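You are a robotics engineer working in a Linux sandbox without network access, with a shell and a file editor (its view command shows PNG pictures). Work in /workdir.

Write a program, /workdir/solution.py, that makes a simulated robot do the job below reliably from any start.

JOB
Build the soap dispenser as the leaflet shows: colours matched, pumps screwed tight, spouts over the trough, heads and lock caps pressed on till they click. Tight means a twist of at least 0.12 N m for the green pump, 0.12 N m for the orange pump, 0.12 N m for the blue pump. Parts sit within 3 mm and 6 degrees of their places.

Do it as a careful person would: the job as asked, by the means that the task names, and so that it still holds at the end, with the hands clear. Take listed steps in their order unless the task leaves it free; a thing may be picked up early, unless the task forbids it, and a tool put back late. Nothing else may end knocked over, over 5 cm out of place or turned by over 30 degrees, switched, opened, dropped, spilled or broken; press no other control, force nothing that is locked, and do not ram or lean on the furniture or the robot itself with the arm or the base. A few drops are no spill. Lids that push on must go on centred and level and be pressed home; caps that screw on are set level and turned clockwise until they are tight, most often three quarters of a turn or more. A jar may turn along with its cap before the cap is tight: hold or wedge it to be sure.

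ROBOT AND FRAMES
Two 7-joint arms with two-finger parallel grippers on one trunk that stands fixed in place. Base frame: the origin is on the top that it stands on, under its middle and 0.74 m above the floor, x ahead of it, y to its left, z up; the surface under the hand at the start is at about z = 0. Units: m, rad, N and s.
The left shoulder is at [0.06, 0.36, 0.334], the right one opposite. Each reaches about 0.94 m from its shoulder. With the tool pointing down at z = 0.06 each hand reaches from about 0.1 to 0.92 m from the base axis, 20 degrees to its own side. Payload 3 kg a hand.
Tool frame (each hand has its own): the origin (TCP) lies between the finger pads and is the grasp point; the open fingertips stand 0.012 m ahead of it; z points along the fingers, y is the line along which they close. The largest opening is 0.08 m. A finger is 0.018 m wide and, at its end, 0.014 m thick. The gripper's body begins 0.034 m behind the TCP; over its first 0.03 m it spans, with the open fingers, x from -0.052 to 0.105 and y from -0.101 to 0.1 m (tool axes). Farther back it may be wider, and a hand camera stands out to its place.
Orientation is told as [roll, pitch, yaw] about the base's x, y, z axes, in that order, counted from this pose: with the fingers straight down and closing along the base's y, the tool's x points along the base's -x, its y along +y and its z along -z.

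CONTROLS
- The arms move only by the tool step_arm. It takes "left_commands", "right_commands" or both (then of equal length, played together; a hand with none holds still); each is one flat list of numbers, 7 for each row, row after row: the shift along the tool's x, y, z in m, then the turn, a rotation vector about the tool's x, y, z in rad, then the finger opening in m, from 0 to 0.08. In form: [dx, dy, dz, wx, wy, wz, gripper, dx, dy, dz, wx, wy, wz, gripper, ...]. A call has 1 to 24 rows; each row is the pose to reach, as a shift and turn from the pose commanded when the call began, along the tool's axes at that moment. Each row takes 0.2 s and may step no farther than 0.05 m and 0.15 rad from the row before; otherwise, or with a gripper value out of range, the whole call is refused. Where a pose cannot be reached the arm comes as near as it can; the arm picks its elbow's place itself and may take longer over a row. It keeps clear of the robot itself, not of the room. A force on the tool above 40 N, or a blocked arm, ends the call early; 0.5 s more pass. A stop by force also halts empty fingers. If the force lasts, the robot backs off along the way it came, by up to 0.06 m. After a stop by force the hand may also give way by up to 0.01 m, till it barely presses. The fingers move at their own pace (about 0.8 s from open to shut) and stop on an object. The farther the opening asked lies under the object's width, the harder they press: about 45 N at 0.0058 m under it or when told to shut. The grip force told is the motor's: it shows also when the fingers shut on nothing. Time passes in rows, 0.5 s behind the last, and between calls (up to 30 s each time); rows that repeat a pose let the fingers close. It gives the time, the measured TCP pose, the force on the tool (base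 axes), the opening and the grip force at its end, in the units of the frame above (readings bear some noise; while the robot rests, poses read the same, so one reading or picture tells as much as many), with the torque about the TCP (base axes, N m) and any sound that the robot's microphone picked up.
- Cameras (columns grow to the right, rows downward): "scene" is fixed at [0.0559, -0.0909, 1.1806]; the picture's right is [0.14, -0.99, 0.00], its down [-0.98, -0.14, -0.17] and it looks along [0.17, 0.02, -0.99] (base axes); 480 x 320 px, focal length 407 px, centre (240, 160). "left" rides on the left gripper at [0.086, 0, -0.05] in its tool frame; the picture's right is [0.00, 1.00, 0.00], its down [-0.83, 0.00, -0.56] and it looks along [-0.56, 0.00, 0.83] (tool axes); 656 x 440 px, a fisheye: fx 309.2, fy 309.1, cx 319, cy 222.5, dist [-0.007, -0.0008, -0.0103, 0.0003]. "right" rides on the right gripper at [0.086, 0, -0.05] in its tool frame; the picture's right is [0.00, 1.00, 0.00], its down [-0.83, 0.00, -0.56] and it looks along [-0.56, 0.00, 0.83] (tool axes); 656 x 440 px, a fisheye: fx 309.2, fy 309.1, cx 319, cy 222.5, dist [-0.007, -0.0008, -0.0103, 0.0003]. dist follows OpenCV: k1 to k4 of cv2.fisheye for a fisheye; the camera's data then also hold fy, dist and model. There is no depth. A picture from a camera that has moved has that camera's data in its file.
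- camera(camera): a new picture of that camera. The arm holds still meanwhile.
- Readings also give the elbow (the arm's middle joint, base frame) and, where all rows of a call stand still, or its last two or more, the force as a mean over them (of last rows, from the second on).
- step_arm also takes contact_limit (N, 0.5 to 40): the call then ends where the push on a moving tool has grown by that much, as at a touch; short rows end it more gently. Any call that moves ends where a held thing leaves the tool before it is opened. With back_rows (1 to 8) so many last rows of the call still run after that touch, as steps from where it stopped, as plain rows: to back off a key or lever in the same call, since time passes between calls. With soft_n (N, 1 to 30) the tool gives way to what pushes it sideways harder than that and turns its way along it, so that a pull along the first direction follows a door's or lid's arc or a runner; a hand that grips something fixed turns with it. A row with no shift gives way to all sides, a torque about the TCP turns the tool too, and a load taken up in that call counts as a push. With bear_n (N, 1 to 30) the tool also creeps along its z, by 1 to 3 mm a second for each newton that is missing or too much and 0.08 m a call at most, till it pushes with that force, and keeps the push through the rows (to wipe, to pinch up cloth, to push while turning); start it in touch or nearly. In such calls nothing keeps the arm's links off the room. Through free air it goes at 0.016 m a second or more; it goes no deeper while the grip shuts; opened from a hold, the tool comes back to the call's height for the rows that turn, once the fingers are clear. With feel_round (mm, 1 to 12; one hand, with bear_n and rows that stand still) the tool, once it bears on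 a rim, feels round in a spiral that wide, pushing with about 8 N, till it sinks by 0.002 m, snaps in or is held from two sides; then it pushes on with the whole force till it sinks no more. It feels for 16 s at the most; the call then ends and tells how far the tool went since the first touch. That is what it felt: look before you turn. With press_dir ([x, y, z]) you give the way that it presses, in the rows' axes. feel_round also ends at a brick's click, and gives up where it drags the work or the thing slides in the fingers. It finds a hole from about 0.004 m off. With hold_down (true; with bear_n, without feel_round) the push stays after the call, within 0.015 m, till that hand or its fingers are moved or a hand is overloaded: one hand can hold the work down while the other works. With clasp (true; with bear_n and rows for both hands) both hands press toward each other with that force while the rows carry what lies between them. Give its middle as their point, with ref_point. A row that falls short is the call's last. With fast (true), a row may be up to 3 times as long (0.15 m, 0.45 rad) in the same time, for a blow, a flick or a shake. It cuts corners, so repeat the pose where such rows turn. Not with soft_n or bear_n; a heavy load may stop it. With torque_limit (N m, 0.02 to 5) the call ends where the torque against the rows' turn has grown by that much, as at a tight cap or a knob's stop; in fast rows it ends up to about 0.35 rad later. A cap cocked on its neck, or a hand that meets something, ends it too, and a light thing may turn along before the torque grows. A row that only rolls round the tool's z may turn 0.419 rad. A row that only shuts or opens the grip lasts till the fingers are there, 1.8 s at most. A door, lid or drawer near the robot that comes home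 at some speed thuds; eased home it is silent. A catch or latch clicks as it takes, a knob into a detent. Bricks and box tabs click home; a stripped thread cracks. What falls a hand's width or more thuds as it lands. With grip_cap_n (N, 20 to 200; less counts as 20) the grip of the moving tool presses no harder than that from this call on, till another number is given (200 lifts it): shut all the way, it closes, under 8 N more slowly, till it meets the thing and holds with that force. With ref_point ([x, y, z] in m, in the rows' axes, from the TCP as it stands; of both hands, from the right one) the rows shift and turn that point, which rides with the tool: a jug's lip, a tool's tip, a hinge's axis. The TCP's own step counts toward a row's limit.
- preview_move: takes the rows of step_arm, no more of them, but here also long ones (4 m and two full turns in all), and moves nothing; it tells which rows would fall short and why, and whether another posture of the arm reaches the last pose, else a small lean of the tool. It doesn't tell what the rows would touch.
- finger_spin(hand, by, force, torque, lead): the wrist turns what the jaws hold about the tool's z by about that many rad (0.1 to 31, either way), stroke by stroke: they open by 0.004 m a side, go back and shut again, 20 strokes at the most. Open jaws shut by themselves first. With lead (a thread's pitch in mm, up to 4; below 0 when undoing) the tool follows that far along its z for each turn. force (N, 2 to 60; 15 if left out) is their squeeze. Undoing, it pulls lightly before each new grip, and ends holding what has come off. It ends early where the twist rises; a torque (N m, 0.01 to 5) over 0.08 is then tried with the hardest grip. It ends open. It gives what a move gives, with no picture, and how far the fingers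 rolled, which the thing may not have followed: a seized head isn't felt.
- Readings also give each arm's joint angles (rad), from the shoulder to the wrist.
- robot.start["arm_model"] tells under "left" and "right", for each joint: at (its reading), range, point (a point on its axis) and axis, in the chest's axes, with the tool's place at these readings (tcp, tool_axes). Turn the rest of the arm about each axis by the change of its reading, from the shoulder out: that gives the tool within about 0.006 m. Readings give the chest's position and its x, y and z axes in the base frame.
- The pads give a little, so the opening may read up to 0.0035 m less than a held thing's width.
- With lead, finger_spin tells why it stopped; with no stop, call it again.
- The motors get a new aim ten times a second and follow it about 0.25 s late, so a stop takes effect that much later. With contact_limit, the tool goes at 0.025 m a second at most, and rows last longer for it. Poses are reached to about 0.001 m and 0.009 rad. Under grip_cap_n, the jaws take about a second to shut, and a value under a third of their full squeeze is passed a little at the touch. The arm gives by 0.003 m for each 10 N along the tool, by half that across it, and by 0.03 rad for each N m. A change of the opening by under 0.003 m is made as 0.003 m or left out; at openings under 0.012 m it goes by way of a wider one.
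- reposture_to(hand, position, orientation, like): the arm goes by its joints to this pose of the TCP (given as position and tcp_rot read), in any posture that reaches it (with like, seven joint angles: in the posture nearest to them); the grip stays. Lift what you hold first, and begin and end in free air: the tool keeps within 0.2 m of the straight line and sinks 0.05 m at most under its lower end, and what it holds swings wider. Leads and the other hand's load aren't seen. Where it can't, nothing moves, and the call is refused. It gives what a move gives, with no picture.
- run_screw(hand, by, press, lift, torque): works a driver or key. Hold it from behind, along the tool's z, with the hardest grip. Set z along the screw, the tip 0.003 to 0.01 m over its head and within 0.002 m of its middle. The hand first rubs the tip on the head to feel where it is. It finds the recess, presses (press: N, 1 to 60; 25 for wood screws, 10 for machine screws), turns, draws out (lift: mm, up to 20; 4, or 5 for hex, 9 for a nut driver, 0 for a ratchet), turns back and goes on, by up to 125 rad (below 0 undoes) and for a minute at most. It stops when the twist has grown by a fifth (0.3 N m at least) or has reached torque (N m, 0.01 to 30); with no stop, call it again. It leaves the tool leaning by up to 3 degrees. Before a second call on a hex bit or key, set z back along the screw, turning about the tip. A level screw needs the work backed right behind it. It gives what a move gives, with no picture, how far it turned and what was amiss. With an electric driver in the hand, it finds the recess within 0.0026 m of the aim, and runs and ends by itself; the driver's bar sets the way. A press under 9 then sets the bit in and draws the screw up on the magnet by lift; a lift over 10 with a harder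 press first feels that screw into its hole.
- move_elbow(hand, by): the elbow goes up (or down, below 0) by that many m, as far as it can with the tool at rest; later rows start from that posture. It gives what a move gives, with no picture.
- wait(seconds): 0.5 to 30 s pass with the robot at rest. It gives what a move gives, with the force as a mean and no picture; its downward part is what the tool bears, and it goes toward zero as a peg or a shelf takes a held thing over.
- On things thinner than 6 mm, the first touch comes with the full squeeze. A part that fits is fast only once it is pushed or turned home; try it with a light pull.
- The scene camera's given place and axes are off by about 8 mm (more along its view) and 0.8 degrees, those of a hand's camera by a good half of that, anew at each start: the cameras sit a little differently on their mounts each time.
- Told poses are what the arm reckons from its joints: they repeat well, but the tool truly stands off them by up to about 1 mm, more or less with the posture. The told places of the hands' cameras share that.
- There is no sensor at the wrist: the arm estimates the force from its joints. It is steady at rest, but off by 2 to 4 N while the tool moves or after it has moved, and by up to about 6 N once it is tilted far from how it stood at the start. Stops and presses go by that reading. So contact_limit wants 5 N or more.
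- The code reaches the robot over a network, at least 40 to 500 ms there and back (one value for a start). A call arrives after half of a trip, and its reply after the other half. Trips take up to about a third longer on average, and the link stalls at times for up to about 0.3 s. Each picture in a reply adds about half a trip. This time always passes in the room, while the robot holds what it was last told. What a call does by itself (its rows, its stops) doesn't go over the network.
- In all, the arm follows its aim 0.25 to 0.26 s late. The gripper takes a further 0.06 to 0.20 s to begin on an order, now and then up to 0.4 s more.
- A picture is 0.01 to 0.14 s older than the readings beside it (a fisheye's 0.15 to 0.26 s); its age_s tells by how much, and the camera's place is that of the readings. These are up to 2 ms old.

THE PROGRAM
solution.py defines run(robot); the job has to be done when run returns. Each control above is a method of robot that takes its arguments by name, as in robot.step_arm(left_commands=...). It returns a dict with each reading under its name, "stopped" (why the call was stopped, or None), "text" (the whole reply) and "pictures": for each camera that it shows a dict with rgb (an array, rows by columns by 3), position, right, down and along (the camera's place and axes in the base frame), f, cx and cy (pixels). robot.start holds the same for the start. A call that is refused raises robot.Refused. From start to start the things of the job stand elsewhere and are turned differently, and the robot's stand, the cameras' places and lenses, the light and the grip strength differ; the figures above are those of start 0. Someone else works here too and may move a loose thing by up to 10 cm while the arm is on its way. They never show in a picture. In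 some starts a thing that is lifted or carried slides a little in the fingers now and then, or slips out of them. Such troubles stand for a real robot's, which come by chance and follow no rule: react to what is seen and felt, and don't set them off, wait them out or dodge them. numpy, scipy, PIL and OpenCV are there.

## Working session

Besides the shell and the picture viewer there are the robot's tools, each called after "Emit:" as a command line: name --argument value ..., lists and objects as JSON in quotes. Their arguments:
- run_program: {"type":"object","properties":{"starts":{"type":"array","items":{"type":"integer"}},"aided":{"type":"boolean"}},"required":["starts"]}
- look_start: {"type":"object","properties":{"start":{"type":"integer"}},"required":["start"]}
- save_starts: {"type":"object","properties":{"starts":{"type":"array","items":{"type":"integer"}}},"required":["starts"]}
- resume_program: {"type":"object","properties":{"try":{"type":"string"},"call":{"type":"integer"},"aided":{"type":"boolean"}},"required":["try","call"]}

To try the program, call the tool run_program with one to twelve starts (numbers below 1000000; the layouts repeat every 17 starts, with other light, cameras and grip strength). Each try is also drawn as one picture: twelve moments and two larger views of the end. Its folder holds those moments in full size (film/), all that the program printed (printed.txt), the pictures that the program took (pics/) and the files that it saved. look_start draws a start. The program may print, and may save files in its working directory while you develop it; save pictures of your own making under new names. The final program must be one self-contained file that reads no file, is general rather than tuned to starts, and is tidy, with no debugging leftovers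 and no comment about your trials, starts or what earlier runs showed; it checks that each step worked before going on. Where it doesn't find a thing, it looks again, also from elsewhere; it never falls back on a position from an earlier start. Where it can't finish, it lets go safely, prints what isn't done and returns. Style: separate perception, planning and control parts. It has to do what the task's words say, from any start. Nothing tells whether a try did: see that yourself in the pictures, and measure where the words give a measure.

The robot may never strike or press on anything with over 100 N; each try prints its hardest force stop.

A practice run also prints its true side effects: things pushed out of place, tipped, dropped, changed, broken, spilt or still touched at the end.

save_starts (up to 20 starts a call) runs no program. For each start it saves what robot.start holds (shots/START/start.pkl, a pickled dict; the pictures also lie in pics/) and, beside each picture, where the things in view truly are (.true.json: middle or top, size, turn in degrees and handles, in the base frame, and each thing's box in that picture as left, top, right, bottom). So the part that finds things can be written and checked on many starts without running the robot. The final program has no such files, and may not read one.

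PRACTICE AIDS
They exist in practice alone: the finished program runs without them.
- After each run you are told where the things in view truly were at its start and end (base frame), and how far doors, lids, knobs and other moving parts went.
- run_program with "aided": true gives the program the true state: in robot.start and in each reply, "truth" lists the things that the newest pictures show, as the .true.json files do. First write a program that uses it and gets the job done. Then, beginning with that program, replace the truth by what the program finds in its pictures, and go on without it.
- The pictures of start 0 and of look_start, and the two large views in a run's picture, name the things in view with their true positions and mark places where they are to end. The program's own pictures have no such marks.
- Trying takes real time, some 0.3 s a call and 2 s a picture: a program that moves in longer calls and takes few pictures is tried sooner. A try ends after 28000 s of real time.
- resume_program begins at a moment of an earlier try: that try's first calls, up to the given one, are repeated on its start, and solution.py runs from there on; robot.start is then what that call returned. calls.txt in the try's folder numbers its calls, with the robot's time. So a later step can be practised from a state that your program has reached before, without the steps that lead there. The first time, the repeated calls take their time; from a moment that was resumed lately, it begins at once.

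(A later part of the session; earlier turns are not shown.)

```bash
cd /workdir && cat src/g_plan.py dev/stub0.py dev/e8.py dev/e9.py
```

```text
# ======================================================================================
# Planning: free space, postures, paths and transfers
# ======================================================================================

# Balls that cover the arm: link, centre in the link's frame, radius (mm).
BALLS = np.array([
    (0, 0, 0, 60, 85), (0, -60, 0, 50, 85), (0, 0, 0, 140, 68), (1, 0, 0, -130, 65), (1, 0, -30, -60, 65),
    (1, 0, -70, 0, 64), (1, 0, 0, 0, 64), (2, 0, 0, 70, 64), (2, 0, -60, 35, 62), (2, 0, -120, 0, 62),
    (2, 0, -180, 0, 62), (3, 0, 0, -90, 60), (3, 40, 25, -45, 58), (3, 83, 55, 0, 58), (4, 0, 0, 0, 58),
    (4, 0, 0, 55, 58), (4, -40, 45, 25, 58), (4, -83, 95, 0, 60), (5, 0, 0, -230, 60), (5, 0, 40, -180, 50),
    (5, 0, 75, -130, 38), (5, 0, 85, -75, 40), (5, 0, 80, 0, 54), (5, 0, 30, 0, 54), (6, 0, 0, 0, 54),
    (6, 45, 0, 0, 50), (6, 88, 35, 0, 50), (6, 88, -12, 0, 50), (7, 0, 0, 70, 48)])
BALL_LINKS, BALL_CENTRES, BALL_RADII = BALLS[:, 0], MM * BALLS[:, 1:4], MM * BALLS[:, 4]
TRUNK_BALLS, MOVING_BALLS, WRIST_BALLS, ARM_BALLS = slice(0, 10), slice(5, None), slice(20, None), slice(0, 21)

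ROBOT_FITTINGS = Boxes.spanning(
    [((-0.09, 0.135), (side * 0.26, side * 0.46), (0, 0.02)) for side in (-1, 1)]
    + [((-0.055, 0.055), (-0.055, 0.055), (0, 0.06)), ((-0.07, 0.055), (-0.035, 0.035), (0, 0.11)),
       ((-0.2, -0.005), (-0.035, 0.035), (0, 1.2))])
TABLE = Boxes.spanning([((-2, 2), (-2, 2), (-1, 0))])

FINGER_GAP = 0.0008     # least room at work: for the fingers,
PALM_GAP = 0.004        # for the rest of the hand,
LINK_GAP = 0.02         # and for the arm
TRAVEL_GAP = 0.025      # room wanted round the hand and its load on the way
JOINT_SLACK = 0.05
READY = np.array([0, -0.5, 0, -1.9, 0, 1.4, math.pi / 4])


def ball_centres(frames):
    links = frames[..., BALL_LINKS, :3, :]
    return (links[..., :3] @ BALL_CENTRES[:, :, None])[..., 0] + links[..., 3]


class World:
    """Everything that is known about the table, the things on it and the two arms."""

    def __init__(self):
        self.stand = Thing(STAND)
        self.parts = kit()
        self.fixtures = []
        self.room = Boxes.spanning([])
        self.postures = {}

    @property
    def things(self):
        return [thing for thing in [self.stand, *self.parts, *self.fixtures] if thing.pose is not None]

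    def besides(self, *things):
        return [thing for thing in self.things if thing not in things]

    def part(self, kind, colour=""):
        return next(part for part in self.parts if part.kind is kind and part.colour == colour)

    def move_stand(self, place):
        """Moves the stand, and with it the parts that sit on it."""
        step = place @ inverse(self.stand.pose)
        for thing in [self.stand] + [part for part in self.parts if part.seated]:
            thing.pose = step @ thing.pose


class Space:
    """The free space of one arm among the given things."""

    def __init__(self, world, hand, things):
        self.arm = ARMS[hand]
        self.posture = world.postures[hand]
        other = HANDS[hand == "left"]
        frames = ARMS[other].frames(world.postures[other])
        other_links = Boxes([pose(centre) for centre in ball_centres(frames)], 0.9 * BALL_RADII[:, None])
        room = [TABLE, ROBOT_FITTINGS, world.room, other_links, PALM.at(frames[-1]), fingers(WIDEST).at(frames[-1])]
        self.obstacles = Boxes.joined(room + [thing.hull for thing in things])

    def gap(self, boxes, tools, enough=TRAVEL_GAP):
        """Room round boxes that ride with the tool, at each of the tool's poses."""
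        return boxes.at(np.asarray(tools)).gaps_to(self.obstacles, enough).min(-1)

    def lets_work(self, tools, opening):
        return self.gap(PALM, tools, 0.01).min() > PALM_GAP and self.gap(fingers(opening), tools, 0.003).min() > FINGER_GAP

    def arm_gap(self, frames, boxes):
        """Room to spare round the links, and between the arm and its own hand."""
        centres = ball_centres(frames)
        moving, radii = centres[..., MOVING_BALLS, :], BALL_RADII[MOVING_BALLS]
        low, high = self.obstacles.bounds()
        cloud, margin = moving.reshape(-1, len(radii), 3), radii[:, None] + LINK_GAP + 0.03
        within = (low[:, None] < cloud.max(0) + margin) & (high[:, None] > cloud.min(0) - margin)
        near = self.obstacles[within.all(2).any(1)]
        to_room = (near.gaps_to_points(moving).min(-1, initial=1) - radii).min(-1) - LINK_GAP
        to_hand = (boxes.at(frames[..., -1, :, :]).gaps_to_points(centres[..., ARM_BALLS, :]).min(-1)
                   - BALL_RADII[ARM_BALLS]).min(-1) - 0.008
        apart = np.linalg.norm(centres[..., WRIST_BALLS, None, :] - centres[..., None, TRUNK_BALLS, :], axis=-1)
        to_trunk = (apart - BALL_RADII[WRIST_BALLS, None] - BALL_RADII[TRUNK_BALLS]).min((-1, -2)) - 0.008
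        return np.minimum(to_room, np.minimum(to_hand, to_trunk))

    def strain(self, postures):
        """How awkward the postures are: near a joint's limit, stretched out or twisted."""
        slack = np.maximum(self.arm.slack(postures), 0.01)
        stretch = np.maximum(postures[..., 3] + 1.5, 0)
        return 0.04 / slack + 1.2 * stretch ** 2 + 0.08 * postures[..., 2] ** 2 + 0.08 * postures[..., 4] ** 2

    def course(self, tools, boxes=PALM, postures=None):
        """The easiest way for the arm to carry the tool through the poses: its cost and its posture at each."""
        tools = densely(tools)
        postures = self.arm.postures(tools[0]) if postures is None else postures
        postures = postures[self.arm.slack(postures) > JOINT_SLACK]
        postures = postures[np.argsort(self.strain(postures))]
        tracks = postures[::max(1, len(postures) // 40), None]
        for tool in tools[1:]:
            if len(tracks):
                postures, reached = self.arm.follow(tracks[:, -1], tool)
                good = reached & (self.arm.slack(postures) > JOINT_SLACK) & (postures[:, 3] < -0.55)
                good &= np.abs(postures - tracks[:, -1]).max(1) < 0.5
                tracks = np.concatenate([tracks, postures[:, None]], 1)[good]
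        costs = self.strain(tracks).max(1) + 0.05 * np.abs(tracks[:, -1] - self.posture).max(1)
        best = None
        for first in range(0, len(tracks), 8):
            some = np.argsort(costs)[first:first + 8]
            if best and costs[some[0]] > best[0]:
                break
            gaps = self.arm_gap(self.arm.frames(tracks[some]), boxes).min(1)
            for index, gap in zip(some, gaps):
                cost = costs[index] + 15 * max(0, 0.03 - gap)
                if gap > 0 and (not best or cost < best[0]):
                    best = cost, tracks[index]
        return best

    def path(self, goal, boxes):
        """Postures that lead by straight joint moves from the present one to the goal, or None."""
        ends = self.arm.frames(np.array([self.posture, goal]))
        end_gaps = 0.7 * self.gap(boxes, ends[:, -1]) - 0.001
        link_gap = min(0, self.arm_gap(ends, boxes).min() - 0.002)

        def free(postures):
            frames = self.arm.frames(postures)
            away = np.linalg.norm(frames[:, None, -1, :3, 3] - ends[:, -1, :3, 3], axis=2)
            wanted = np.minimum((end_gaps + 0.1 * away).min(1), TRAVEL_GAP - 0.001)
            return (self.gap(boxes, frames[:, -1]) > wanted) & (self.arm_gap(frames, boxes) > link_gap)

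        @functools.cache
        def linked(i, j):
            count = 2 + int(np.abs(nodes[i] - nodes[j]).sum() / 0.04)
            postures = np.linspace(nodes[i], nodes[j], count)
            return free(postures[count // 8::max(1, count // 4)]).all() and free(postures).all()

        nodes = np.array([self.posture, goal])
        if linked(0, 1):
            return [goal]
        random = np.random.default_rng(0)
        vias = self.posture + random.uniform(-0.3, 1.3, (300, 1)).clip(0, 1) * (goal - self.posture)
        vias += random.uniform(0, 1, (300, 1)) * (READY - vias) * (0.3, 1, 0.5, 1, 0.5, 1, 0.1)
        vias += random.uniform(0, 0.4, (300, 1)) * random.normal(size=(300, 7))
        vias = vias[self.arm.slack(vias) > 0.1]
        nodes = np.vstack([nodes, vias[free(vias)]])
        lengths = np.linalg.norm(nodes[:, None] - nodes, axis=2) + 0.3
        for _ in range(400):
            total, before = csgraph.dijkstra(lengths, indices=0, return_predecessors=True)
            if np.isinf(total[1]):
                break
            route = [1]
            while route[0]:
                route.insert(0, before[route[0]])
            blocked = next((step for step in zip(route, route[1:]) if not linked(*sorted(step))), None)
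            if blocked is None:
                return list(nodes[route[1:]])
            lengths[blocked] = lengths[blocked[::-1]] = 0
        return None


def densely(tools, step=0.02, turn=0.2):
    """The poses with more between them, on straight lines."""
    dense = [tools[0]]
    for a, b in zip(tools, tools[1:]):
        count = math.ceil(max(distance(a, b) / step, angle_between(a, b) / turn, 0.01))
        dense += [blend(a, b, share) for share in np.arange(1, count + 1) / count]
    return dense


def hand_boxes(opening, part=None, held=None):
    """Boxes round the hand and round the part that it holds, in the tool's frame."""
    return Boxes.joined([PALM, fingers(opening)] + ([part.kind.shape.hull.at(held)] if part else []))


@dataclass
class Visit:
    """How the hand comes to a part's place: the tool's poses from there outward, and the posture at the last."""
    place: np.ndarray
    tools: list
    posture: np.ndarray
    cost: float


@dataclass
class Transfer:
    hand: str
    grip: Grip
    take: Visit
    leave: Visit
    cost: float


def ways_out(tool, rise):
    """Ways from a working pose into free air: straight up first, then on along the fingers or upward."""
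    clear = raised(tool, rise + 0.006)
    back = -tool[:3, 2]
    for along, up in ((0.04, 0), (0.07, 0), (0, 0.05), (0.1, 0), (0.06, 0.06), (0, 0.1), (0.14, 0), (0.1, 0.08), (0.02, 0)):
        yield [tool, clear, shifted(clear, along * back + (0, 0, up))]


def visit(space, part, places, held, opening, rise):
    """The best visit to one of the places, for a part that lies at held in the tool's frame."""
    loaded = hand_boxes(opening, part, held)
    outer = Boxes.joined([loaded, fingers(WIDEST)])
    load = part.kind.shape.hull.at(held)
    best = None
    for place in places:
        tool = place @ inverse(held)
        if not space.lets_work([tool], opening) or not np.any(space.arm.slack(space.arm.postures(tool)) > JOINT_SLACK):
            continue
        options = []
        for tools in ways_out(tool, rise):
            room = space.gap(outer, tools[-1:])[0]
            if room > 0.008 and space.lets_work(densely(tools, 0.01), opening):
                if space.gap(load, densely(tools[1:], 0.01)[1:], 0.003).min() > 0.001:
                    options.append((40 * (TRAVEL_GAP - room) + 0.01 * len(options), len(options), tools))
                    if room >= TRAVEL_GAP and len(options) > 2:
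                        break
        crowding = 25 * (0.015 - space.gap(PALM, [tool], 0.015)[0]) + 100 * (0.003 - space.gap(fingers(opening), [tool], 0.003)[0])
        for cost, _, tools in sorted(options):
            if best and cost + crowding > best.cost:
                break
            course = space.course(tools, loaded)
            if course:
                cost += crowding + course[0]
                if not best or cost < best.cost:
                    best = Visit(place, tools, course[1][-1], cost)
                break
    return best


def alike(part, place):
    return [place @ turn for turn in part.kind.symmetries]


def transfer(world, part, start, goal, rise, things=None):
    """The cheapest way to carry the part from start to goal in one grip, or None."""
    things = world.besides(part) if things is None else things
    spaces = {hand: Space(world, hand, things) for hand in HANDS}
    best = None
    for grip in sorted(part.kind.grips, key=lambda grip: grip.cost):
        held = inverse(grip.tool)
        if PALM.gaps_to(part.kind.shape.hull.at(held), 0.01).min() < PALM_GAP:
            continue
        for hand, space in spaces.items():
            if best and grip.cost + 0.2 > best.cost:
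                return best
            take = visit(space, part, alike(part, start), held, grip.open, part.kind.lift)
            leave = take and visit(space, part, alike(part, goal), held, grip.open, rise)
            if leave and (not best or grip.cost + take.cost + leave.cost < best.cost):
                best = Transfer(hand, grip, take, leave, grip.cost + take.cost + leave.cost)
    return best
import pickle,time
np.set_printoptions(precision=3,suppress=True,linewidth=170)
def show(T): return f'{(T[:3,3]*1000).round(2)} rot {np.degrees(turn_of(T)).round(2)}'
def stub_world():
    w=World(); R=np.radians
    w.stand.pose=planar(0.2865,-0.1146,0,R(-97.7))
    P={'green bottle':(0.342,0.374,0,-97),'orange bottle':(0.157,0.097,0,57),'blue bottle':(0.544,0.278,0,27),'green name plate':(0.235,0.123,.006,-103),'orange name plate':(0.251,0.191,.006,-103),'blue name plate':(0.267,0.259,.006,-103),
    'lock bar':(0.42,-0.141,.012,-87),'trough':(0.419,0.169,0,-95),'green pump':(0.377,-0.501,.09,0),'orange pump':(0.362,-0.362,.09,0),'blue pump':(0.369,-0.431,.09,0),
    'green pump head':(0.209,-0.626,0,-15),'orange pump head':(0.466,-0.326,0,48),'blue pump head':(0.193,-0.505,0,-110)}
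    caps=[(0.261,0.046,0,0),(0.096,-0.141,0,0)]
    for p in w.parts:
        x,y,z,a=P.get(str(p)) or caps.pop(0); p.pose=planar(x,y,z,R(a))
        if p.kind is HEAD: p.pose=p.pose@planar(0,0.0205) if p.colour!='blue' else p.pose@planar(z=.009)@pose(turn=(R(22),0,0))@planar(0,.0205,-.01)
    w.fixtures=[Thing(HOLDER,pose=planar(0.251,0.191,0,R(-103))),Thing(RACK,pose=planar(0.369,-0.431,0,R(-84))),Thing(CRADLE,pose=planar(0.42,-0.141,0,R(-87))),Thing(BOARD,pose=planar(0.213,-0.44,0,R(-80)))]
    leaf=Boxes(pose((0.515,-0.18,0),(0,R(-59),0))[None]@planar(0.16,0,-0.02),(0.16,0.23,0.02))
    w.room=Boxes.joined([Boxes.spanning([((0.76,1.5),(-2,2),(0,2)),((-2,2),(0.63,2),(0,2)),((0.69,0.8),(-0.41,0.05),(0,0.28))]),leaf])
    return w
PARK=np.array([0,-0.55,0,-1.75,0,1.2,math.pi/4])
def mode_tint(v):
    t=v.raw_tint[20:-20:3,100:-100:3].reshape(-1,2); c=np.median(t,0)
    for r in(0.1,0.06,0.04,0.03,0.03): c=t[np.linalg.norm(t-c,axis=1)<r].mean(0)
    return c
def looking_at(point,away,yaw,pitch,mount):
    tool=planar(yaw=yaw)@pose(turn=(0,pitch,0))@TOOL_DOWN
    return shifted(tool,point-apply(tool@mount,(0,0,away)))
N=[0]
def keep(v,label,things,scen):
    N[0]+=1
    pickle.dump(dict(pic=dict(rgb=v.rgb,f=v.focal[0],fy=v.focal[1],cx=v.centre[0],cy=v.centre[1],dist=v.distortion),tool=v.tool,opening=2*(v.hand.poses[3,1,3]-v.hand.halves[3,1]+0.0015),mount=v.camera.mount,tint=v.camera.table_tint,label=label,
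      things=[(t.kind.name,t.colour,P) for t,P in things],scen=[(t.kind.name,t.colour,t.pose) for t in scen]),open(f'v{N[0]:03d}.pkl','wb'))
CAL={'left':Camera(np.array([[0.00886123428249606, -0.8245307435802073, -0.5657477630694273, 0.09226778378249587], [0.9999600758910098, 0.006655329282584487, 0.005962651774653396, 0.0040232065801661], [-0.0011511520473520653, -0.5657780125483938, 0.8245567993569354, -0.05813985843779169], [0.0, 0.0, 0.0, 1.0]]),np.array([-0.07821094989776611, -0.15731987357139587])),'right':Camera(np.array([[-0.001025106366593935, -0.8219951476655488, -0.5694935700876959, 0.08438111716669751], [0.999964624289882, -0.005597089501436651, 0.006278754486993907, 0.0007967944348218219], [-0.00834861220396572, -0.5694669874570477, 0.8219718066155691, -0.04871354490606539], [0.0, 0.0, 0.0, 1.0]]),np.array([-0.0815940648317337, -0.16024982929229736]))}
def err(H,T):
    D=inverse(T)@H.pose; return np.r_[D[:3,3]*1000,turn_of(D)*1000].round(1)
def calib(H,w):
    views=[]; S=Space(w,H.name,w.things); c=apply(w.stand.pose,(0,0,0.02))
    if H.camera is None: v=H.look(); H.camera.table_tint=mode_tint(v)
    for yaw in np.radians([0,60,120,180,240,300]):
        for pitch,away in((0.0,0.25),(0.6,0.27)):
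            T=looking_at(c,away,yaw,pitch,H.camera.mount)
            if S.gap(hand_boxes(0.08),[T])[0]<0.02: continue
            S=Space(w,H.name,w.things); k=S.course([T])
            if not k or k[0]>0.7: continue
            H.travel(k[1][-1]); views.append(H.look())
    M=H.camera.mount; H.camera.table_tint=np.median([mode_tint(v) for v in views],0)
    f=calibrate(w.stand,w.stand.pose,views,w.besides(w.stand)); print('calib',H.name,len(views),show(f.pose),f.support,show(inverse(M)@H.camera.mount))
    for v in views:
        g=fit(w.stand,f.pose,[v],spread(1,1,1,.2,.2,.3),w.besides(w.stand)); print('   ',show(inverse(f.pose)@g.pose),round(g.support,2)); keep(v,'cal',[(w.stand,g.pose)],w.besides(w.stand))
    w.stand.pose=planar(*f.pose[:2,3],0,yaw_of(f.pose))
def run(robot):
    w=stub_world(); HS={h:Hand(robot,w,h) for h in HANDS}
    L=HS['left']; L.move(raised(L.aim,0.1))
    for H in HS.values(): H.travel(PARK)
    for H in HS.values(): calib(H,w); H.travel(PARK)
    pickle.dump(({h:(H.camera.mount,H.camera.table_tint) for h,H in HS.items()},w.stand.pose),open('cal.pkl','wb'))
    H=HS['right']; T=planar(0.3,-0.1,0.2,0.3)@TOOL_DOWN; H.travel(Space(w,'right',w.things).course([T])[1][-1]); print(err(H,T))
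    rg=np.random.default_rng(1)
    for k in range(4):
        T2=T@pose(rg.normal(size=3)*0.01,rg.normal(size=3)*0.03); H.move(T2); print('move',err(H,T2)); H.rest(); print('rest',err(H,T2))
        for j in range(4):
            H.move(T2@inverse(H.pose)@H.aim); print('  fix',err(H,T2),H.force)
        H.move(raised(H.aim,-0.005)); print('  down',err(H,raised(T2,-0.005)))
        H.move(raised(H.aim,-0.005),step=0.001); print('  down',err(H,raised(T2,-0.01)))
    for k in range(8): H.move(H.aim@pose((0.0002,0,0))); print('x+',err(H,raised(T2,-0.01)))
    for k in range(8): H.move(H.aim@pose((-0.0002,0,0))); print('x-',err(H,raised(T2,-0.01)))
    print(H.text)
def miss(H,tool,pts):
    return np.linalg.norm((apply(H.pose,pts)-apply(tool,pts))[:,:2],axis=1).max()
def steer(H,tool,pts,tol=0.0003):
    H.move(tool); out=[]
    for k in range(6):
        m=miss(H,tool,pts); out.append(round(m*1000,2))
        if m<tol: break
        D=tool@inverse(H.pose); D=blend(H.aim,D@H.aim,0.6); H.move(D)
    print('   steer',out)
def pick(w,HS,p,T):
    H=HS[T.hand]
    for o in HS.values():
        if o is not H and np.abs(w.postures[o.name]-PARK).max()>0.1: o.travel(PARK)
    H.travel(T.take.posture); H.open_to(0.08); v=H.look(); sc=w.besides(p)
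    f=fit(p,T.take.place,[v],spread(2,2,0.5,0,0,1.5*(p.kind.turns<9)),sc); keep(v,f'pre {p}',[(p,f.pose)],sc)
    print('  pre',show(inverse(T.take.place)@f.pose),round(f.support,2),f.count)
    D=f.pose@inverse(T.take.place); tools=[D@t for t in T.take.tools]
    H.open_to(T.grip.open); H.move(tools[1]); ok=H.move(tools[0],contact_limit=8)
    H.opening=0; H.play([H.aim]); print('  grip',ok,H.width,H.force,show(inverse(tools[0])@H.pose))
    H.part=p; H.held=inverse(T.grip.tool); H.move(tools[1],step=0.01); H.move(tools[2]); print('  lifted',H.stopped,H.width,H.force)
    return H
def measure(w,H,p,target,label):
    v=H.look(); sc=w.besides(p)
    f=fit(p,H.pose@H.held,[v],spread(1.0,0.4,0.5,0.3,0.7,0.3),sc,pivot=H.pose); D=f.pose@inverse(H.pose@H.held)
    print('  inhand',show(inverse(H.pose)@D@H.pose),round(f.support,2),f.count); p.pose=f.pose
    g=fit(target,target.pose,[v],spread(1,1,1,0.2,0.2,0.3*(target.kind.turns<9)),w.besides(target))
    print('  target',show(inverse(target.pose)@g.pose),round(g.support,2),g.count); keep(v,f'{label} {p}',[(p,f.pose),(target,g.pose)],w.besides(target,p))
    return inverse(H.pose)@f.pose,g.pose
def put(w,H,p,T,goal,target):
    H.travel(T.leave.posture); rel=inverse(target.pose)@T.leave.place
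    held,tp=measure(w,H,p,target,'hover'); tool=tp@rel@inverse(held)
    H.move(raised(tool,p.kind.entry+0.012)); 
    held,tp=measure(w,H,p,target,'near'); tool=tp@rel@inverse(held); H.held=held
    lo,hi=p.kind.shape.outline.bounds(); pts=apply(held,[(lo[0,0],0,0),(hi[0,0],0,0)])
    steer(H,raised(tool,p.kind.entry+0.002),pts)
    ok=H.move(raised(H.aim,-p.kind.entry-0.005),step=0.004,contact_limit=8)
    print('  down',ok,show(inverse(tp@rel)@H.pose@held),H.force,H.torque,'|',H.text.split('\n')[0][:200])
    return tp@rel,tool
def feel(H,goal,n=12):
    H.play([H.aim]*3,bear_n=n,feel_round=3,press_dir=floats(-H.aim[2,:3])); H.aim=H.pose
    print('  feel',show(inverse(goal)@H.pose@H.held),H.force,'|',H.text)
def release(w,H,p,T,place):
    H.open_to(T.grip.open); H.part=None; p.pose=place
    D=H.aim@inverse(T.leave.tools[0]); H.move(*[D@t for t in T.leave.tools[1:]])
def install(w,HS,p,goal=None,last=True):
    seat=goal is None; goal=w.stand.pose@p.seat if seat else goal
    T=transfer(w,p,p.pose,goal,p.kind.entry); print('==',p,T.hand,round(T.grip.cost,2))
    H=pick(w,HS,p,T); g,tool=put(w,H,p,T,goal,w.stand)
    if (H.pose@H.held)[2,3]-g[2,3]>0.002: feel(H,g)
    release(w,H,p,T,goal); p.seated=seat
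    v=H.look(); f=fit(p,goal,[v],spread(1,1,1,1,1,1),w.besides(p)); keep(v,f'done {p}',[(p,f.pose)],w.besides(p)); print('  done',show(inverse(goal)@f.pose),round(f.support,2))
def begin(robot):
    w=stub_world(); HS={h:Hand(robot,w,h) for h in HANDS}
    for h,H in HS.items(): H.camera=CAL[h]
    return w,HS
def run(robot):
    w,HS=begin(robot)
    L=HS['left']; L.move(raised(L.aim,0.1))
    for H in HS.values(): H.travel(PARK)
    for p in w.parts[:4]: install(w,HS,p)
    install(w,HS,w.parts[7],goal=planar(0.40,0.16,0,1.6))
    for p in w.parts[4:8]: install(w,HS,p)
    for H in HS.values(): H.travel(PARK)
```

```bash
cd /workdir && cat lib.py lay.py sv.py ortho.py mk.sh; ls runs runs/012_start0 | head -80
```

```text
import glob,pickle,time,sys,warnings
import numpy as np
for _f in sorted(glob.glob('/workdir/src/*.py')): exec(compile(open(_f).read(),_f,'exec'))
np.set_printoptions(precision=4,suppress=True,linewidth=170)
def told(p):
    T=np.eye(4); T[:3,:3]=Rotation.from_matrix(np.c_[p['right'],p['down'],p['along']]).as_matrix(); T[:3,3]=p['position']; return T
def oldview(run,n,mount=None,opening=0.08):
    d=pickle.load(open(f'{run}/{n}.pkl','rb')); p=d['pic']; tool=np.eye(4); tool[:3,3],tool[:3,:3]=d['pose']
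    M=np.eye(4); M[:3,:3]=np.c_[(0,1,0),(-0.8267,0,-0.5627),(-0.5627,0,0.8267)]; M[:3,:3]=Rotation.from_matrix(M[:3,:3]).as_matrix(); M[:3,3]=(0.086,0,-0.05)
    v=View(p,told(p)@inverse(M),opening,Camera(M,None) if mount is None else mount)
    if v.camera.table_tint is None: v.camera.table_tint=mode_tint(v)
    v.x=0; v.name=n; v.truth=d.get('truth'); return v
def show(T): return f'{(T[:3,3]*1000).round(2)} yaw {np.degrees(yaw_of(T)):.2f} tilt {np.degrees(tilt_of(T)):.2f}'
def overlay(items,size=(480,360),cols=4,name='pics/a.png',pad=12,whole=False):
    """items: (view,[(kind,pose)...],scenery,label)"""
    ims=[]
    for v,things,scen,label in items:
        uvs=[v.project(EdgeScan(k,P,v,scen,2).points) for k,P in things]; uv=np.vstack(uvs+[np.zeros((0,2))])
        if not len(uv) or whole: lo,hi=np.array([0,0.]),np.array([656,440.])
        else: lo,hi=uv.min(0)-pad,uv.max(0)+pad
        sc=min(size[0]/(hi-lo)[0],size[1]/(hi-lo)[1]); c=(lo+hi)/2
        M=np.array([[-sc,0,size[0]/2+sc*c[0]],[0,-sc,size[1]/2+sc*c[1]]])
        im=cv2.warpAffine(v.rgb,M,size,flags=cv2.INTER_CUBIC); im=(255*(im/255.)**0.7).astype(np.uint8)
        for u,col in zip(uvs,itertools.cycle([(255,0,60),(255,255,0),(0,255,255)])):
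            for q in u@M[:,:2].T+M[:,2]: cv2.circle(im,(int(q[0]*16),int(q[1]*16)),12,col,-1,cv2.LINE_AA,4)
        cv2.putText(im,label,(3,14),0,0.5,(255,255,0)); ims.append(im)
    cols=min(cols,len(ims))
    while len(ims)%cols: ims.append(ims[0]*0)
    cv2.imwrite(name,np.vstack([np.hstack(ims[i:i+cols]) for i in range(0,len(ims),cols)])[...,::-1])

def mode_tint(v):
    t=v.raw_tint[20:-20:3,100:-100:3].reshape(-1,2); c=np.median(t,0)
    for r in(0.1,0.06,0.04,0.03,0.03): c=t[np.linalg.norm(t-c,axis=1)<r].mean(0)
    return c
from lib import *
import json
from ortho import rundir
KN={'dispenser stand':STAND,'square bottle':BOTTLE,'name plate':PLATE,'lock bar':BAR,'drip trough':TROUGH,'pump':PUMP,'pump head':HEAD,'lock cap':CAP}
def thing_of(t):
    n=t['name']; col=n.split()[0] if n.split()[0] in COLOURS else ''
    K=KN.get(n[len(col):].strip())
    if K is None: return None
    P=planar(*t['centre'],np.radians(t['yaw']))
    if K is HEAD: P=P@pose(turn=(np.radians(t['tilt']),0,0))@planar(0,0.0205,-0.01)
    elif K is PUMP: P[2,3]=0.09
    else: P[2,3]=t['foot_top_z'][0]
    return Thing(K,col,pose=P)
def layout(i):
    L=[]
    for f in glob.glob(f'{rundir(i)}/*.pkl'):
        L+=pickle.load(open(f,'rb')).get('truth') or []
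    for f in glob.glob(f'shots/{i}/pics/*.true.json'): L+=json.load(open(f))['things']
    out={}
    for t in L:
        th=thing_of(t)
        if th: out[t['name']+(str(t['centre']) if th.kind is CAP else '')]=th
    return list(out.values())
if __name__=='__main__':
    Ls=[[(t.kind.name,t.colour,t.pose) for t in layout(i)] for i in range(17)]; pickle.dump(Ls,open('layouts.pkl','wb'))
    print([sum(k=='lock cap' for k,_,_ in L) for L in Ls],[len(L) for L in Ls])
from lib import *
KINDS={k.name:k for k in globals().values() if isinstance(k,Kind)}
def load(f):
    d=pickle.load(open(f,'rb')); v=View(d['pic'],d['tool'],d['opening'],Camera(d['mount'],d['tint'])); v.label=d['label']
    v.things=[Thing(KINDS[k],c,pose=P) for k,c,P in d['things']]; v.scen=[Thing(KINDS[k],c,pose=P) for k,c,P in d['scen'] if k in KINDS]; return v
if __name__=='__main__':
    run=glob.glob(f'runs/{sys.argv[1]}*')[0]; mode=sys.argv[2]; pats=sys.argv[3:]; it=[]
    for f in sorted(glob.glob(run+'/v*.pkl')):
        lab=f[-7:-4]+' '+pickle.load(open(f,'rb'))['label']
        if any(p in lab for p in pats):
            v=load(f); it.append((v,[(t,t.pose) for t in (v.things if mode=='w' else v.things[:1])],v.scen+v.things,lab))
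    overlay(it,(640,430) if mode=='w' else (380,300),3 if mode=='w' else 5,whole=mode=='w',pad=20)
import cv2,pickle,numpy as np,glob,sys
def proj(p,P):
    d=P-p['position']; x=d@p['right']; y=d@p['down']; z=d@p['along']
    r=np.hypot(x,y)+1e-12; th=np.arctan2(r,z); k=p['dist']; t2=th*th
    td=th*(1+t2*(k[0]+t2*(k[1]+t2*(k[2]+t2*k[3]))))
    return p['f']*td*x/r+p['cx'],p['fy']*td*y/r+p['cy'],th
def rundir(i): return glob.glob(f'runs/00[678]_start{i}')[0]
def ortho(i,res=0.0028):
    xs=np.arange(0.85,-0.15,-res); ys=np.arange(0.95,-0.85,-res)
    X,Y=np.meshgrid(xs,ys,indexing='ij'); P=np.stack([X,Y,0*X+0.01],-1)
    best=np.full(X.shape,9.); out=np.zeros(X.shape+(3,),np.uint8)
    for n in('left0','right0','left2'):
        p=pickle.load(open(f'{rundir(i)}/{n}.pkl','rb'))['pic']
        u,v,th=proj(p,P); im=cv2.remap(p['rgb'],u.astype('f'),v.astype('f'),1)
        c=np.abs(Y-p['position'][1])+(0.08 if n=='left2' else 0)+9*((v<0)|(v>439)|(th>1.03))
        m=c<best; out[m]=im[m]; best[m]=c[m]
    for y in np.arange(-0.8,0.9,0.2): cv2.putText(out,f'{y:.1f}',(int((0.95-y)/res),out.shape[0]-3),0,0.35,(255,255,0))
    for x in np.arange(0,0.9,0.2): cv2.putText(out,f'{x:.1f}',(0,int((0.85-x)/res)),0,0.35,(255,255,0))
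    cv2.putText(out,str(i),(25,22),0,0.8,(255,0,0),2)
    return out
if __name__=='__main__':
    ims=[ortho(int(i)) for i in sys.argv[1:]]
    while len(ims)%3: ims.append(ims[0]*0)
    W=np.vstack([np.hstack(ims[i:i+3]) for i in range(0,len(ims),3)])
    cv2.imwrite('pics/a.png',W[...,::-1]);print(W.shape)
#!/bin/sh
# usage: mk.sh [dev files...]
cd /workdir; { for f in src/*.py; do cat $f; printf '\n\n'; done; for f in "$@"; do cat $f; done; } > solution.py
runs:
002_start1
003_start0
004_start0
005_start0
006_start1
006_start8
007_start0
007_start10
007_start11
007_start12
007_start13
007_start2
007_start3
007_start4
007_start5
007_start6
007_start7
007_start9
008_start14
008_start15
008_start16
009_start0
010_start1
011_start0
012_start0

runs/012_start0:
calls.txt
film
film.png
pics
printed.txt
solution.py
v001.pkl
v002.pkl
v003.pkl
v004.pkl
v005.pkl
v006.pkl
v007.pkl
v008.pkl
v009.pkl
v010.pkl
v011.pkl
v012.pkl
v013.pkl
v014.pkl
v015.pkl
v016.pkl
v017.pkl
v018.pkl
v019.pkl
v020.pkl
v021.pkl
v022.pkl
v023.pkl
v024.pkl
v025.pkl
v026.pkl
v027.pkl
v028.pkl
v029.pkl
v030.pkl
v031.pkl
v032.pkl
v033.pkl
v034.pkl
v035.pkl
v036.pkl
```

```bash
cd /workdir && cat runs/012_start0/printed.txt | cut -c1-260 | head -120; grep -n -i "force\|stop" runs/012_start0/calls.txt | head -30; head -5 runs/012_start0/calls.txt | cut -c1-300
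```

```text
== green name plate right 0.79
  pre [0.17 0.47 0.01] rot [0. 0. 0.] 0.92 64
  grip True 0.003 [ 2.  -0.1  2.1] [ 0.13  0.07 -0.04] rot [ 0.17  0.02 -0.1 ]
  lifted None 0.003 [ 0.3 -0.3  1.2]
  inhand [-0.64  0.2  -0.25] rot [-0.01  0.01  0.04] 0.57 35
  target [-0.5  -0.23  0.76] rot [-0.05  0.14 -0.18] 0.85 317
  inhand [-0.63  0.03 -0.26] rot [-0.01 -0.08  0.  ] 0.69 35
  target [-0.33 -0.44  0.17] rot [ 0.17  0.15 -0.17] 0.79 244
   steer [np.float64(0.7), np.float64(0.57), np.float64(0.56), np.float64(0.41), np.float64(0.49), np.float64(0.34)]
  down False [0.5  0.19 0.6 ] rot [-0.06  0.14  0.  ] [ 0.2 -1.6  2.7] [0.1  0.03 0.03] | clock: 39.0
  done [ 0.36 -0.16  0.33] rot [ 0.11  0.07 -0.46] 0.51
== orange name plate right 0.0
  pre [0.66 0.96 0.07] rot [0.   0.   0.19] 0.8 106
  grip True 0.003 [ 1.4 -0.5  2.1] [-0.15  0.45  0.17] rot [-0.11  0.11  0.07]
  lifted None 0.003 [ 1.3 -1.   1.4]
  inhand [-0.32 -0.06 -0.07] rot [-0.1  -0.18 -0.05] 0.47 66
  target [-0.58 -0.26  0.36] rot [-0.14  0.06 -0.14] 0.88 525
  inhand [-0.29 -0.02 -0.13] rot [-0.09 -0.08 -0.03] 0.5 66
  target [-0.6  -0.15  0.21] rot [-0.1   0.03 -0.11] 0.77 492
   steer [np.float64(0.3), np.float64(0.59), np.float64(0.17)]
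  down False [ 0.78 -0.56  1.6 ] rot [0.16 0.06 0.18] [ 1.9 -1.1  2.2] [0.15 0.15 0.06] | clock: 69.8
  done [-0.71  0.03  0.91] rot [-0.55 -0.32  0.14] 0.54
== blue name plate right 0.39
  pre [-1.12 -0.77 -0.06] rot [ 0.    0.   -0.18] 0.67 86
  grip True 0.0029 [ 0.2 -0.5  2.5] [-0.4   0.1  -0.25] rot [-0.03  0.01  0.12]
  lifted None 0.0029 [ 1.8 -1.7  0.6]
  inhand [-0.25 -0.19 -0.07] rot [-0.16 -0.35 -0.08] 0.53 62
  target [-0.22  0.13  0.55] rot [-0.06  0.05 -0.15] 0.86 408
  inhand [-0.08  0.3  -0.1 ] rot [-0.04 -0.18  0.06] 0.63 62
  target [-0.23 -0.14  0.6 ] rot [-0.14  0.13 -0.03] 0.75 300
   steer [np.float64(0.64), np.float64(0.76), np.float64(0.51), np.float64(0.87), np.float64(0.51), np.float64(0.61)]
  down False [0.06 0.09 1.18] rot [-0.01 -0.03 -0.09] [ 0.9 -1.6  0. ] [0.27 0.03 0.09] | clock: 104.5
  done [-0.16 -0.94  0.43] rot [0.57 0.14 0.03] 0.74
== trough right 0.39
  pre [-0.81 -0.14  0.08] rot [ 0.    0.   -0.57] 0.9 290
  grip True 0.0019 [ 0.9 -0.6  0.2] [-0.1   0.16  0.18] rot [-0.15  0.07  0.14]
  lifted None 0.0019 [-1.2 -0.9  0.2]
  inhand [-0.14  0.08 -0.27] rot [-0.08  0.11  0.29] 0.69 141
  target [-0.39 -0.01 -0.07] rot [ 0.03  0.05 -0.25] 0.92 309
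  inhand [-0.15  0.13 -0.29] rot [-0.07  0.09  0.28] 0.67 141
  target [-0.7   0.19  0.29] rot [-0.1   0.1  -0.18] 0.81 305
   steer [np.float64(0.4), np.float64(0.46), np.float64(0.07)]
  down False [-0.42 -0.29  1.27] rot [ 0.1  -0.2  -0.02] [ 1.8 -1.8  0.3] [0.29 0.28 0.1 ] | clock: 133.1
  done [-0.73  0.16  1.36] rot [0.24 0.1  0.01] 0.83
== lock bar right 0.0
  pre [-0.    0.32  0.76] rot [ 0.    0.   -0.08] 0.95 261
  grip True 0.0451 [-0.2  0.3  4.5] [0.18 0.09 0.26] rot [-0.   -0.11 -0.07]
  lifted None 0.0451 [ 1.3 -0.7 -2. ]
  inhand [0.23 0.15 0.11] rot [-0.03 -0.01  0.06] 0.83 206
  target [0. 0. 0.] rot [0. 0. 0.] 0.0 0
  inhand [-0.01  0.12  0.12] rot [-0.04  0.03  0.06] 0.82 207
  target [0. 0. 0.] rot [0. 0. 0.] 0.0 0
   steer [np.float64(0.55), np.float64(0.55), np.float64(1.07), np.float64(1.24), np.float64(0.73), np.float64(0.73)]
  down False [0.98 0.03 0.68] rot [0.16 0.14 0.28] [-0.4  0.9  1.7] [ 0.07 -0.05  0.06] | clock: 162.6
  done [0.   0.13 1.13] rot [0.13 0.06 0.22] 0.97
== green bottle right 0.0
  pre [ 1.81  0.45 -0.26] rot [0.   0.   0.68] 0.64 278
  grip True 0.0461 [ 0.5 -1.7  3. ] [-0.45  0.02  0.14] rot [ 0.11 -0.11  0.2 ]
  lifted None 0.0461 [ 0.5 -1.  -0.3]
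  inhand [0.33 0.15 0.37] rot [-0.33 -0.11  0.08] 0.55 197
  target [-0.49 -0.52 -0.63] rot [ 0.03  0.02 -0.09] 0.77 366
  inhand [ 0.41 -0.02  0.37] rot [ 0.12 -0.09  0.07] 0.47 198
  target [-0.4  -0.67  0.34] rot [-0.07 -0.02 -0.08] 0.77 210
   steer [np.float64(0.48), np.float64(0.28)]
  down False [ 0.77 -0.14  0.16] rot [ 0.04 -0.12  0.22] [ 0.6 -0.2  3.2] [ 0.18 -0.02  0.19] | clock: 192.0
  done [ 0.71 -0.57  1.44] rot [-0.04 -0.53  0.38] 0.7
== orange bottle right 0.0
  pre [ 1.04  0.1  -0.53] rot [0.   0.   0.21] 0.59 276
  grip True 0.0461 [1.4 0.8 1.2] [ 0.03 -0.75 -0.23] rot [-0.11 -0.    0.25]
  lifted None 0.0461 [ 1.9 -1.8  1.4]
  inhand [-0.8   0.08  1.01] rot [-0.33  0.02  0.03] 0.51 202
  target [-0.15 -0.14  0.38] rot [-0.13 -0.1  -0.22] 0.81 338
  inhand [-0.37 -0.12  0.85] rot [-0.05 -0.18  0.04] 0.55 201
  target [-0.33 -0.47  0.25] rot [-0.11 -0.08 -0.08] 0.73 202
   steer [np.float64(0.28)]
  down False [ 0.58 -0.07  0.36] rot [ 0.16  0.03 -0.05] [ 0.5 -1.8  0.6] [ 0.23 -0.04  0.17] | clock: 221.4
  done [ 0.66 -1.04  1.4 ] rot [-0.08 -0.59 -0.26] 0.75
== blue bottle right 0.39
  pre [ 0.89 -1.01 -0.45] rot [ 0.    0.   -0.55] 0.48 247
  grip True 0.0461 [ 0.8 -2.8  2.7] [-0.59  0.69 -0.19] rot [-0.13  0.01  0.06]
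  lifted None 0.0461 [ 1.1 -1.5  2.2]
  inhand [-0.44  0.   -0.13] rot [0.01 0.69 0.05] 0.53 221
  target [0.02 0.03 0.74] rot [-0.09 -0.04  0.01] 0.88 268
  inhand [ 0.56  0.08 -0.53] rot [0.02 0.36 0.03] 0.61 218
  target [-0.4   0.03  0.81] rot [ 0.13  0.14 -0.13] 0.84 119
   steer [np.float64(1.13), np.float64(0.9), np.float64(1.01), np.float64(0.68), np.float64(0.72), np.float64(1.4)]
  down False [-0.03  0.36  0.83] rot [ 0.22  0.17 -0.34] [ 1.5 -1.   2.9] [0.14 0.2  0.03] | clock: 257.7
  done [-0.06  0.24  1.13] rot [ 0.36 -0.08 -0.52] 0.68
== lock bar right 0.0
  pre [0.24 0.16 1.04] rot [0.   0.   0.15] 0.95 262
  grip True 0.0451 [ 1.8 -2.1  1.4] [ 0.14 -0.06  0.14] rot [0.23 0.   0.04]
  lifted None 0.0451 [-0.2  0.   0. ]
  inhand [-0.13  0.31 -0.2 ] rot [-0.05  0.3   0.09] 0.82 208
  target [-0.2  -0.44  0.19] rot [-0.01 -0.   -0.05] 0.68 19
  inhand [-0.04  0.37 -0.32] rot [-0.12  0.45  0.16] 0.75 209
  target [ 0.38 -0.9  -0.6 ] rot [-0.03 -0.09 -0.18] 0.87 15
   steer [np.float64(0.61), np.float64(0.58), np.float64(1.02), np.float64(0.76), np.float64(0.72), np.float64(0.94)]
  down False [ 0.57 -0.37  3.73] rot [0.04 0.07 0.34] [-0.2 -0.9  4.7] [-0.04  0.01 -0.02] | clock: 291.3
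  feel [-0.81  1.05  2.83] rot [-0.03  0.36  0.8 ] [1.  0.3 7.2] | clock: 308.5
left_position: [0.3812, 0.3599, 0.6552]
left_tcp_rot: [0.0, 0.002, 0.002]
left_contact_force: [1.3, 0.1, 1.5]
left_mean force: [1.25, 0.05, 1.41]
left_torque: [0.03, 0.13, 0.02]
left_gripper_width: 0.08
left_gripper_force: 0.0
left_joint angles: [0.0, -0.55, 0.0, 1.751, 0.0, 1.943, 0.002]
left_elbow: [-0.0349, 0.3601, 0.6469]
right_position: [0.3112, -0.119, 0.1047]
right_tcp_rot: [-0.002, 0.0, 1.45]
right_contact_force: [1.0, 0.3, 7.2]
right_mean force: [0.13, -0.91, 7.94]
right_torque: [0.29, 0.22, -0.31]
right_gripper_width: 0.0451
right_gripper_force: 45.4
right_joint angles: [0.801, -0.049, -0.038, 2.889, -0.009, 0.302, -0.679]
right_elbow: [0.109, -0.314, 0.6541]
right joints allow a turn about the tool's z of: [2.793, -2.967]
the right tool went since the first touch: [-0.0017, -0.0008, -0.001]
chest position: [0.0002, -0.0001, 0.3342]
1 1.6 s step_arm
2 3.8 s reposture_to
3 5.3 s reposture_to
4 6.8 s reposture_to
5 8.9 s reposture_to
```

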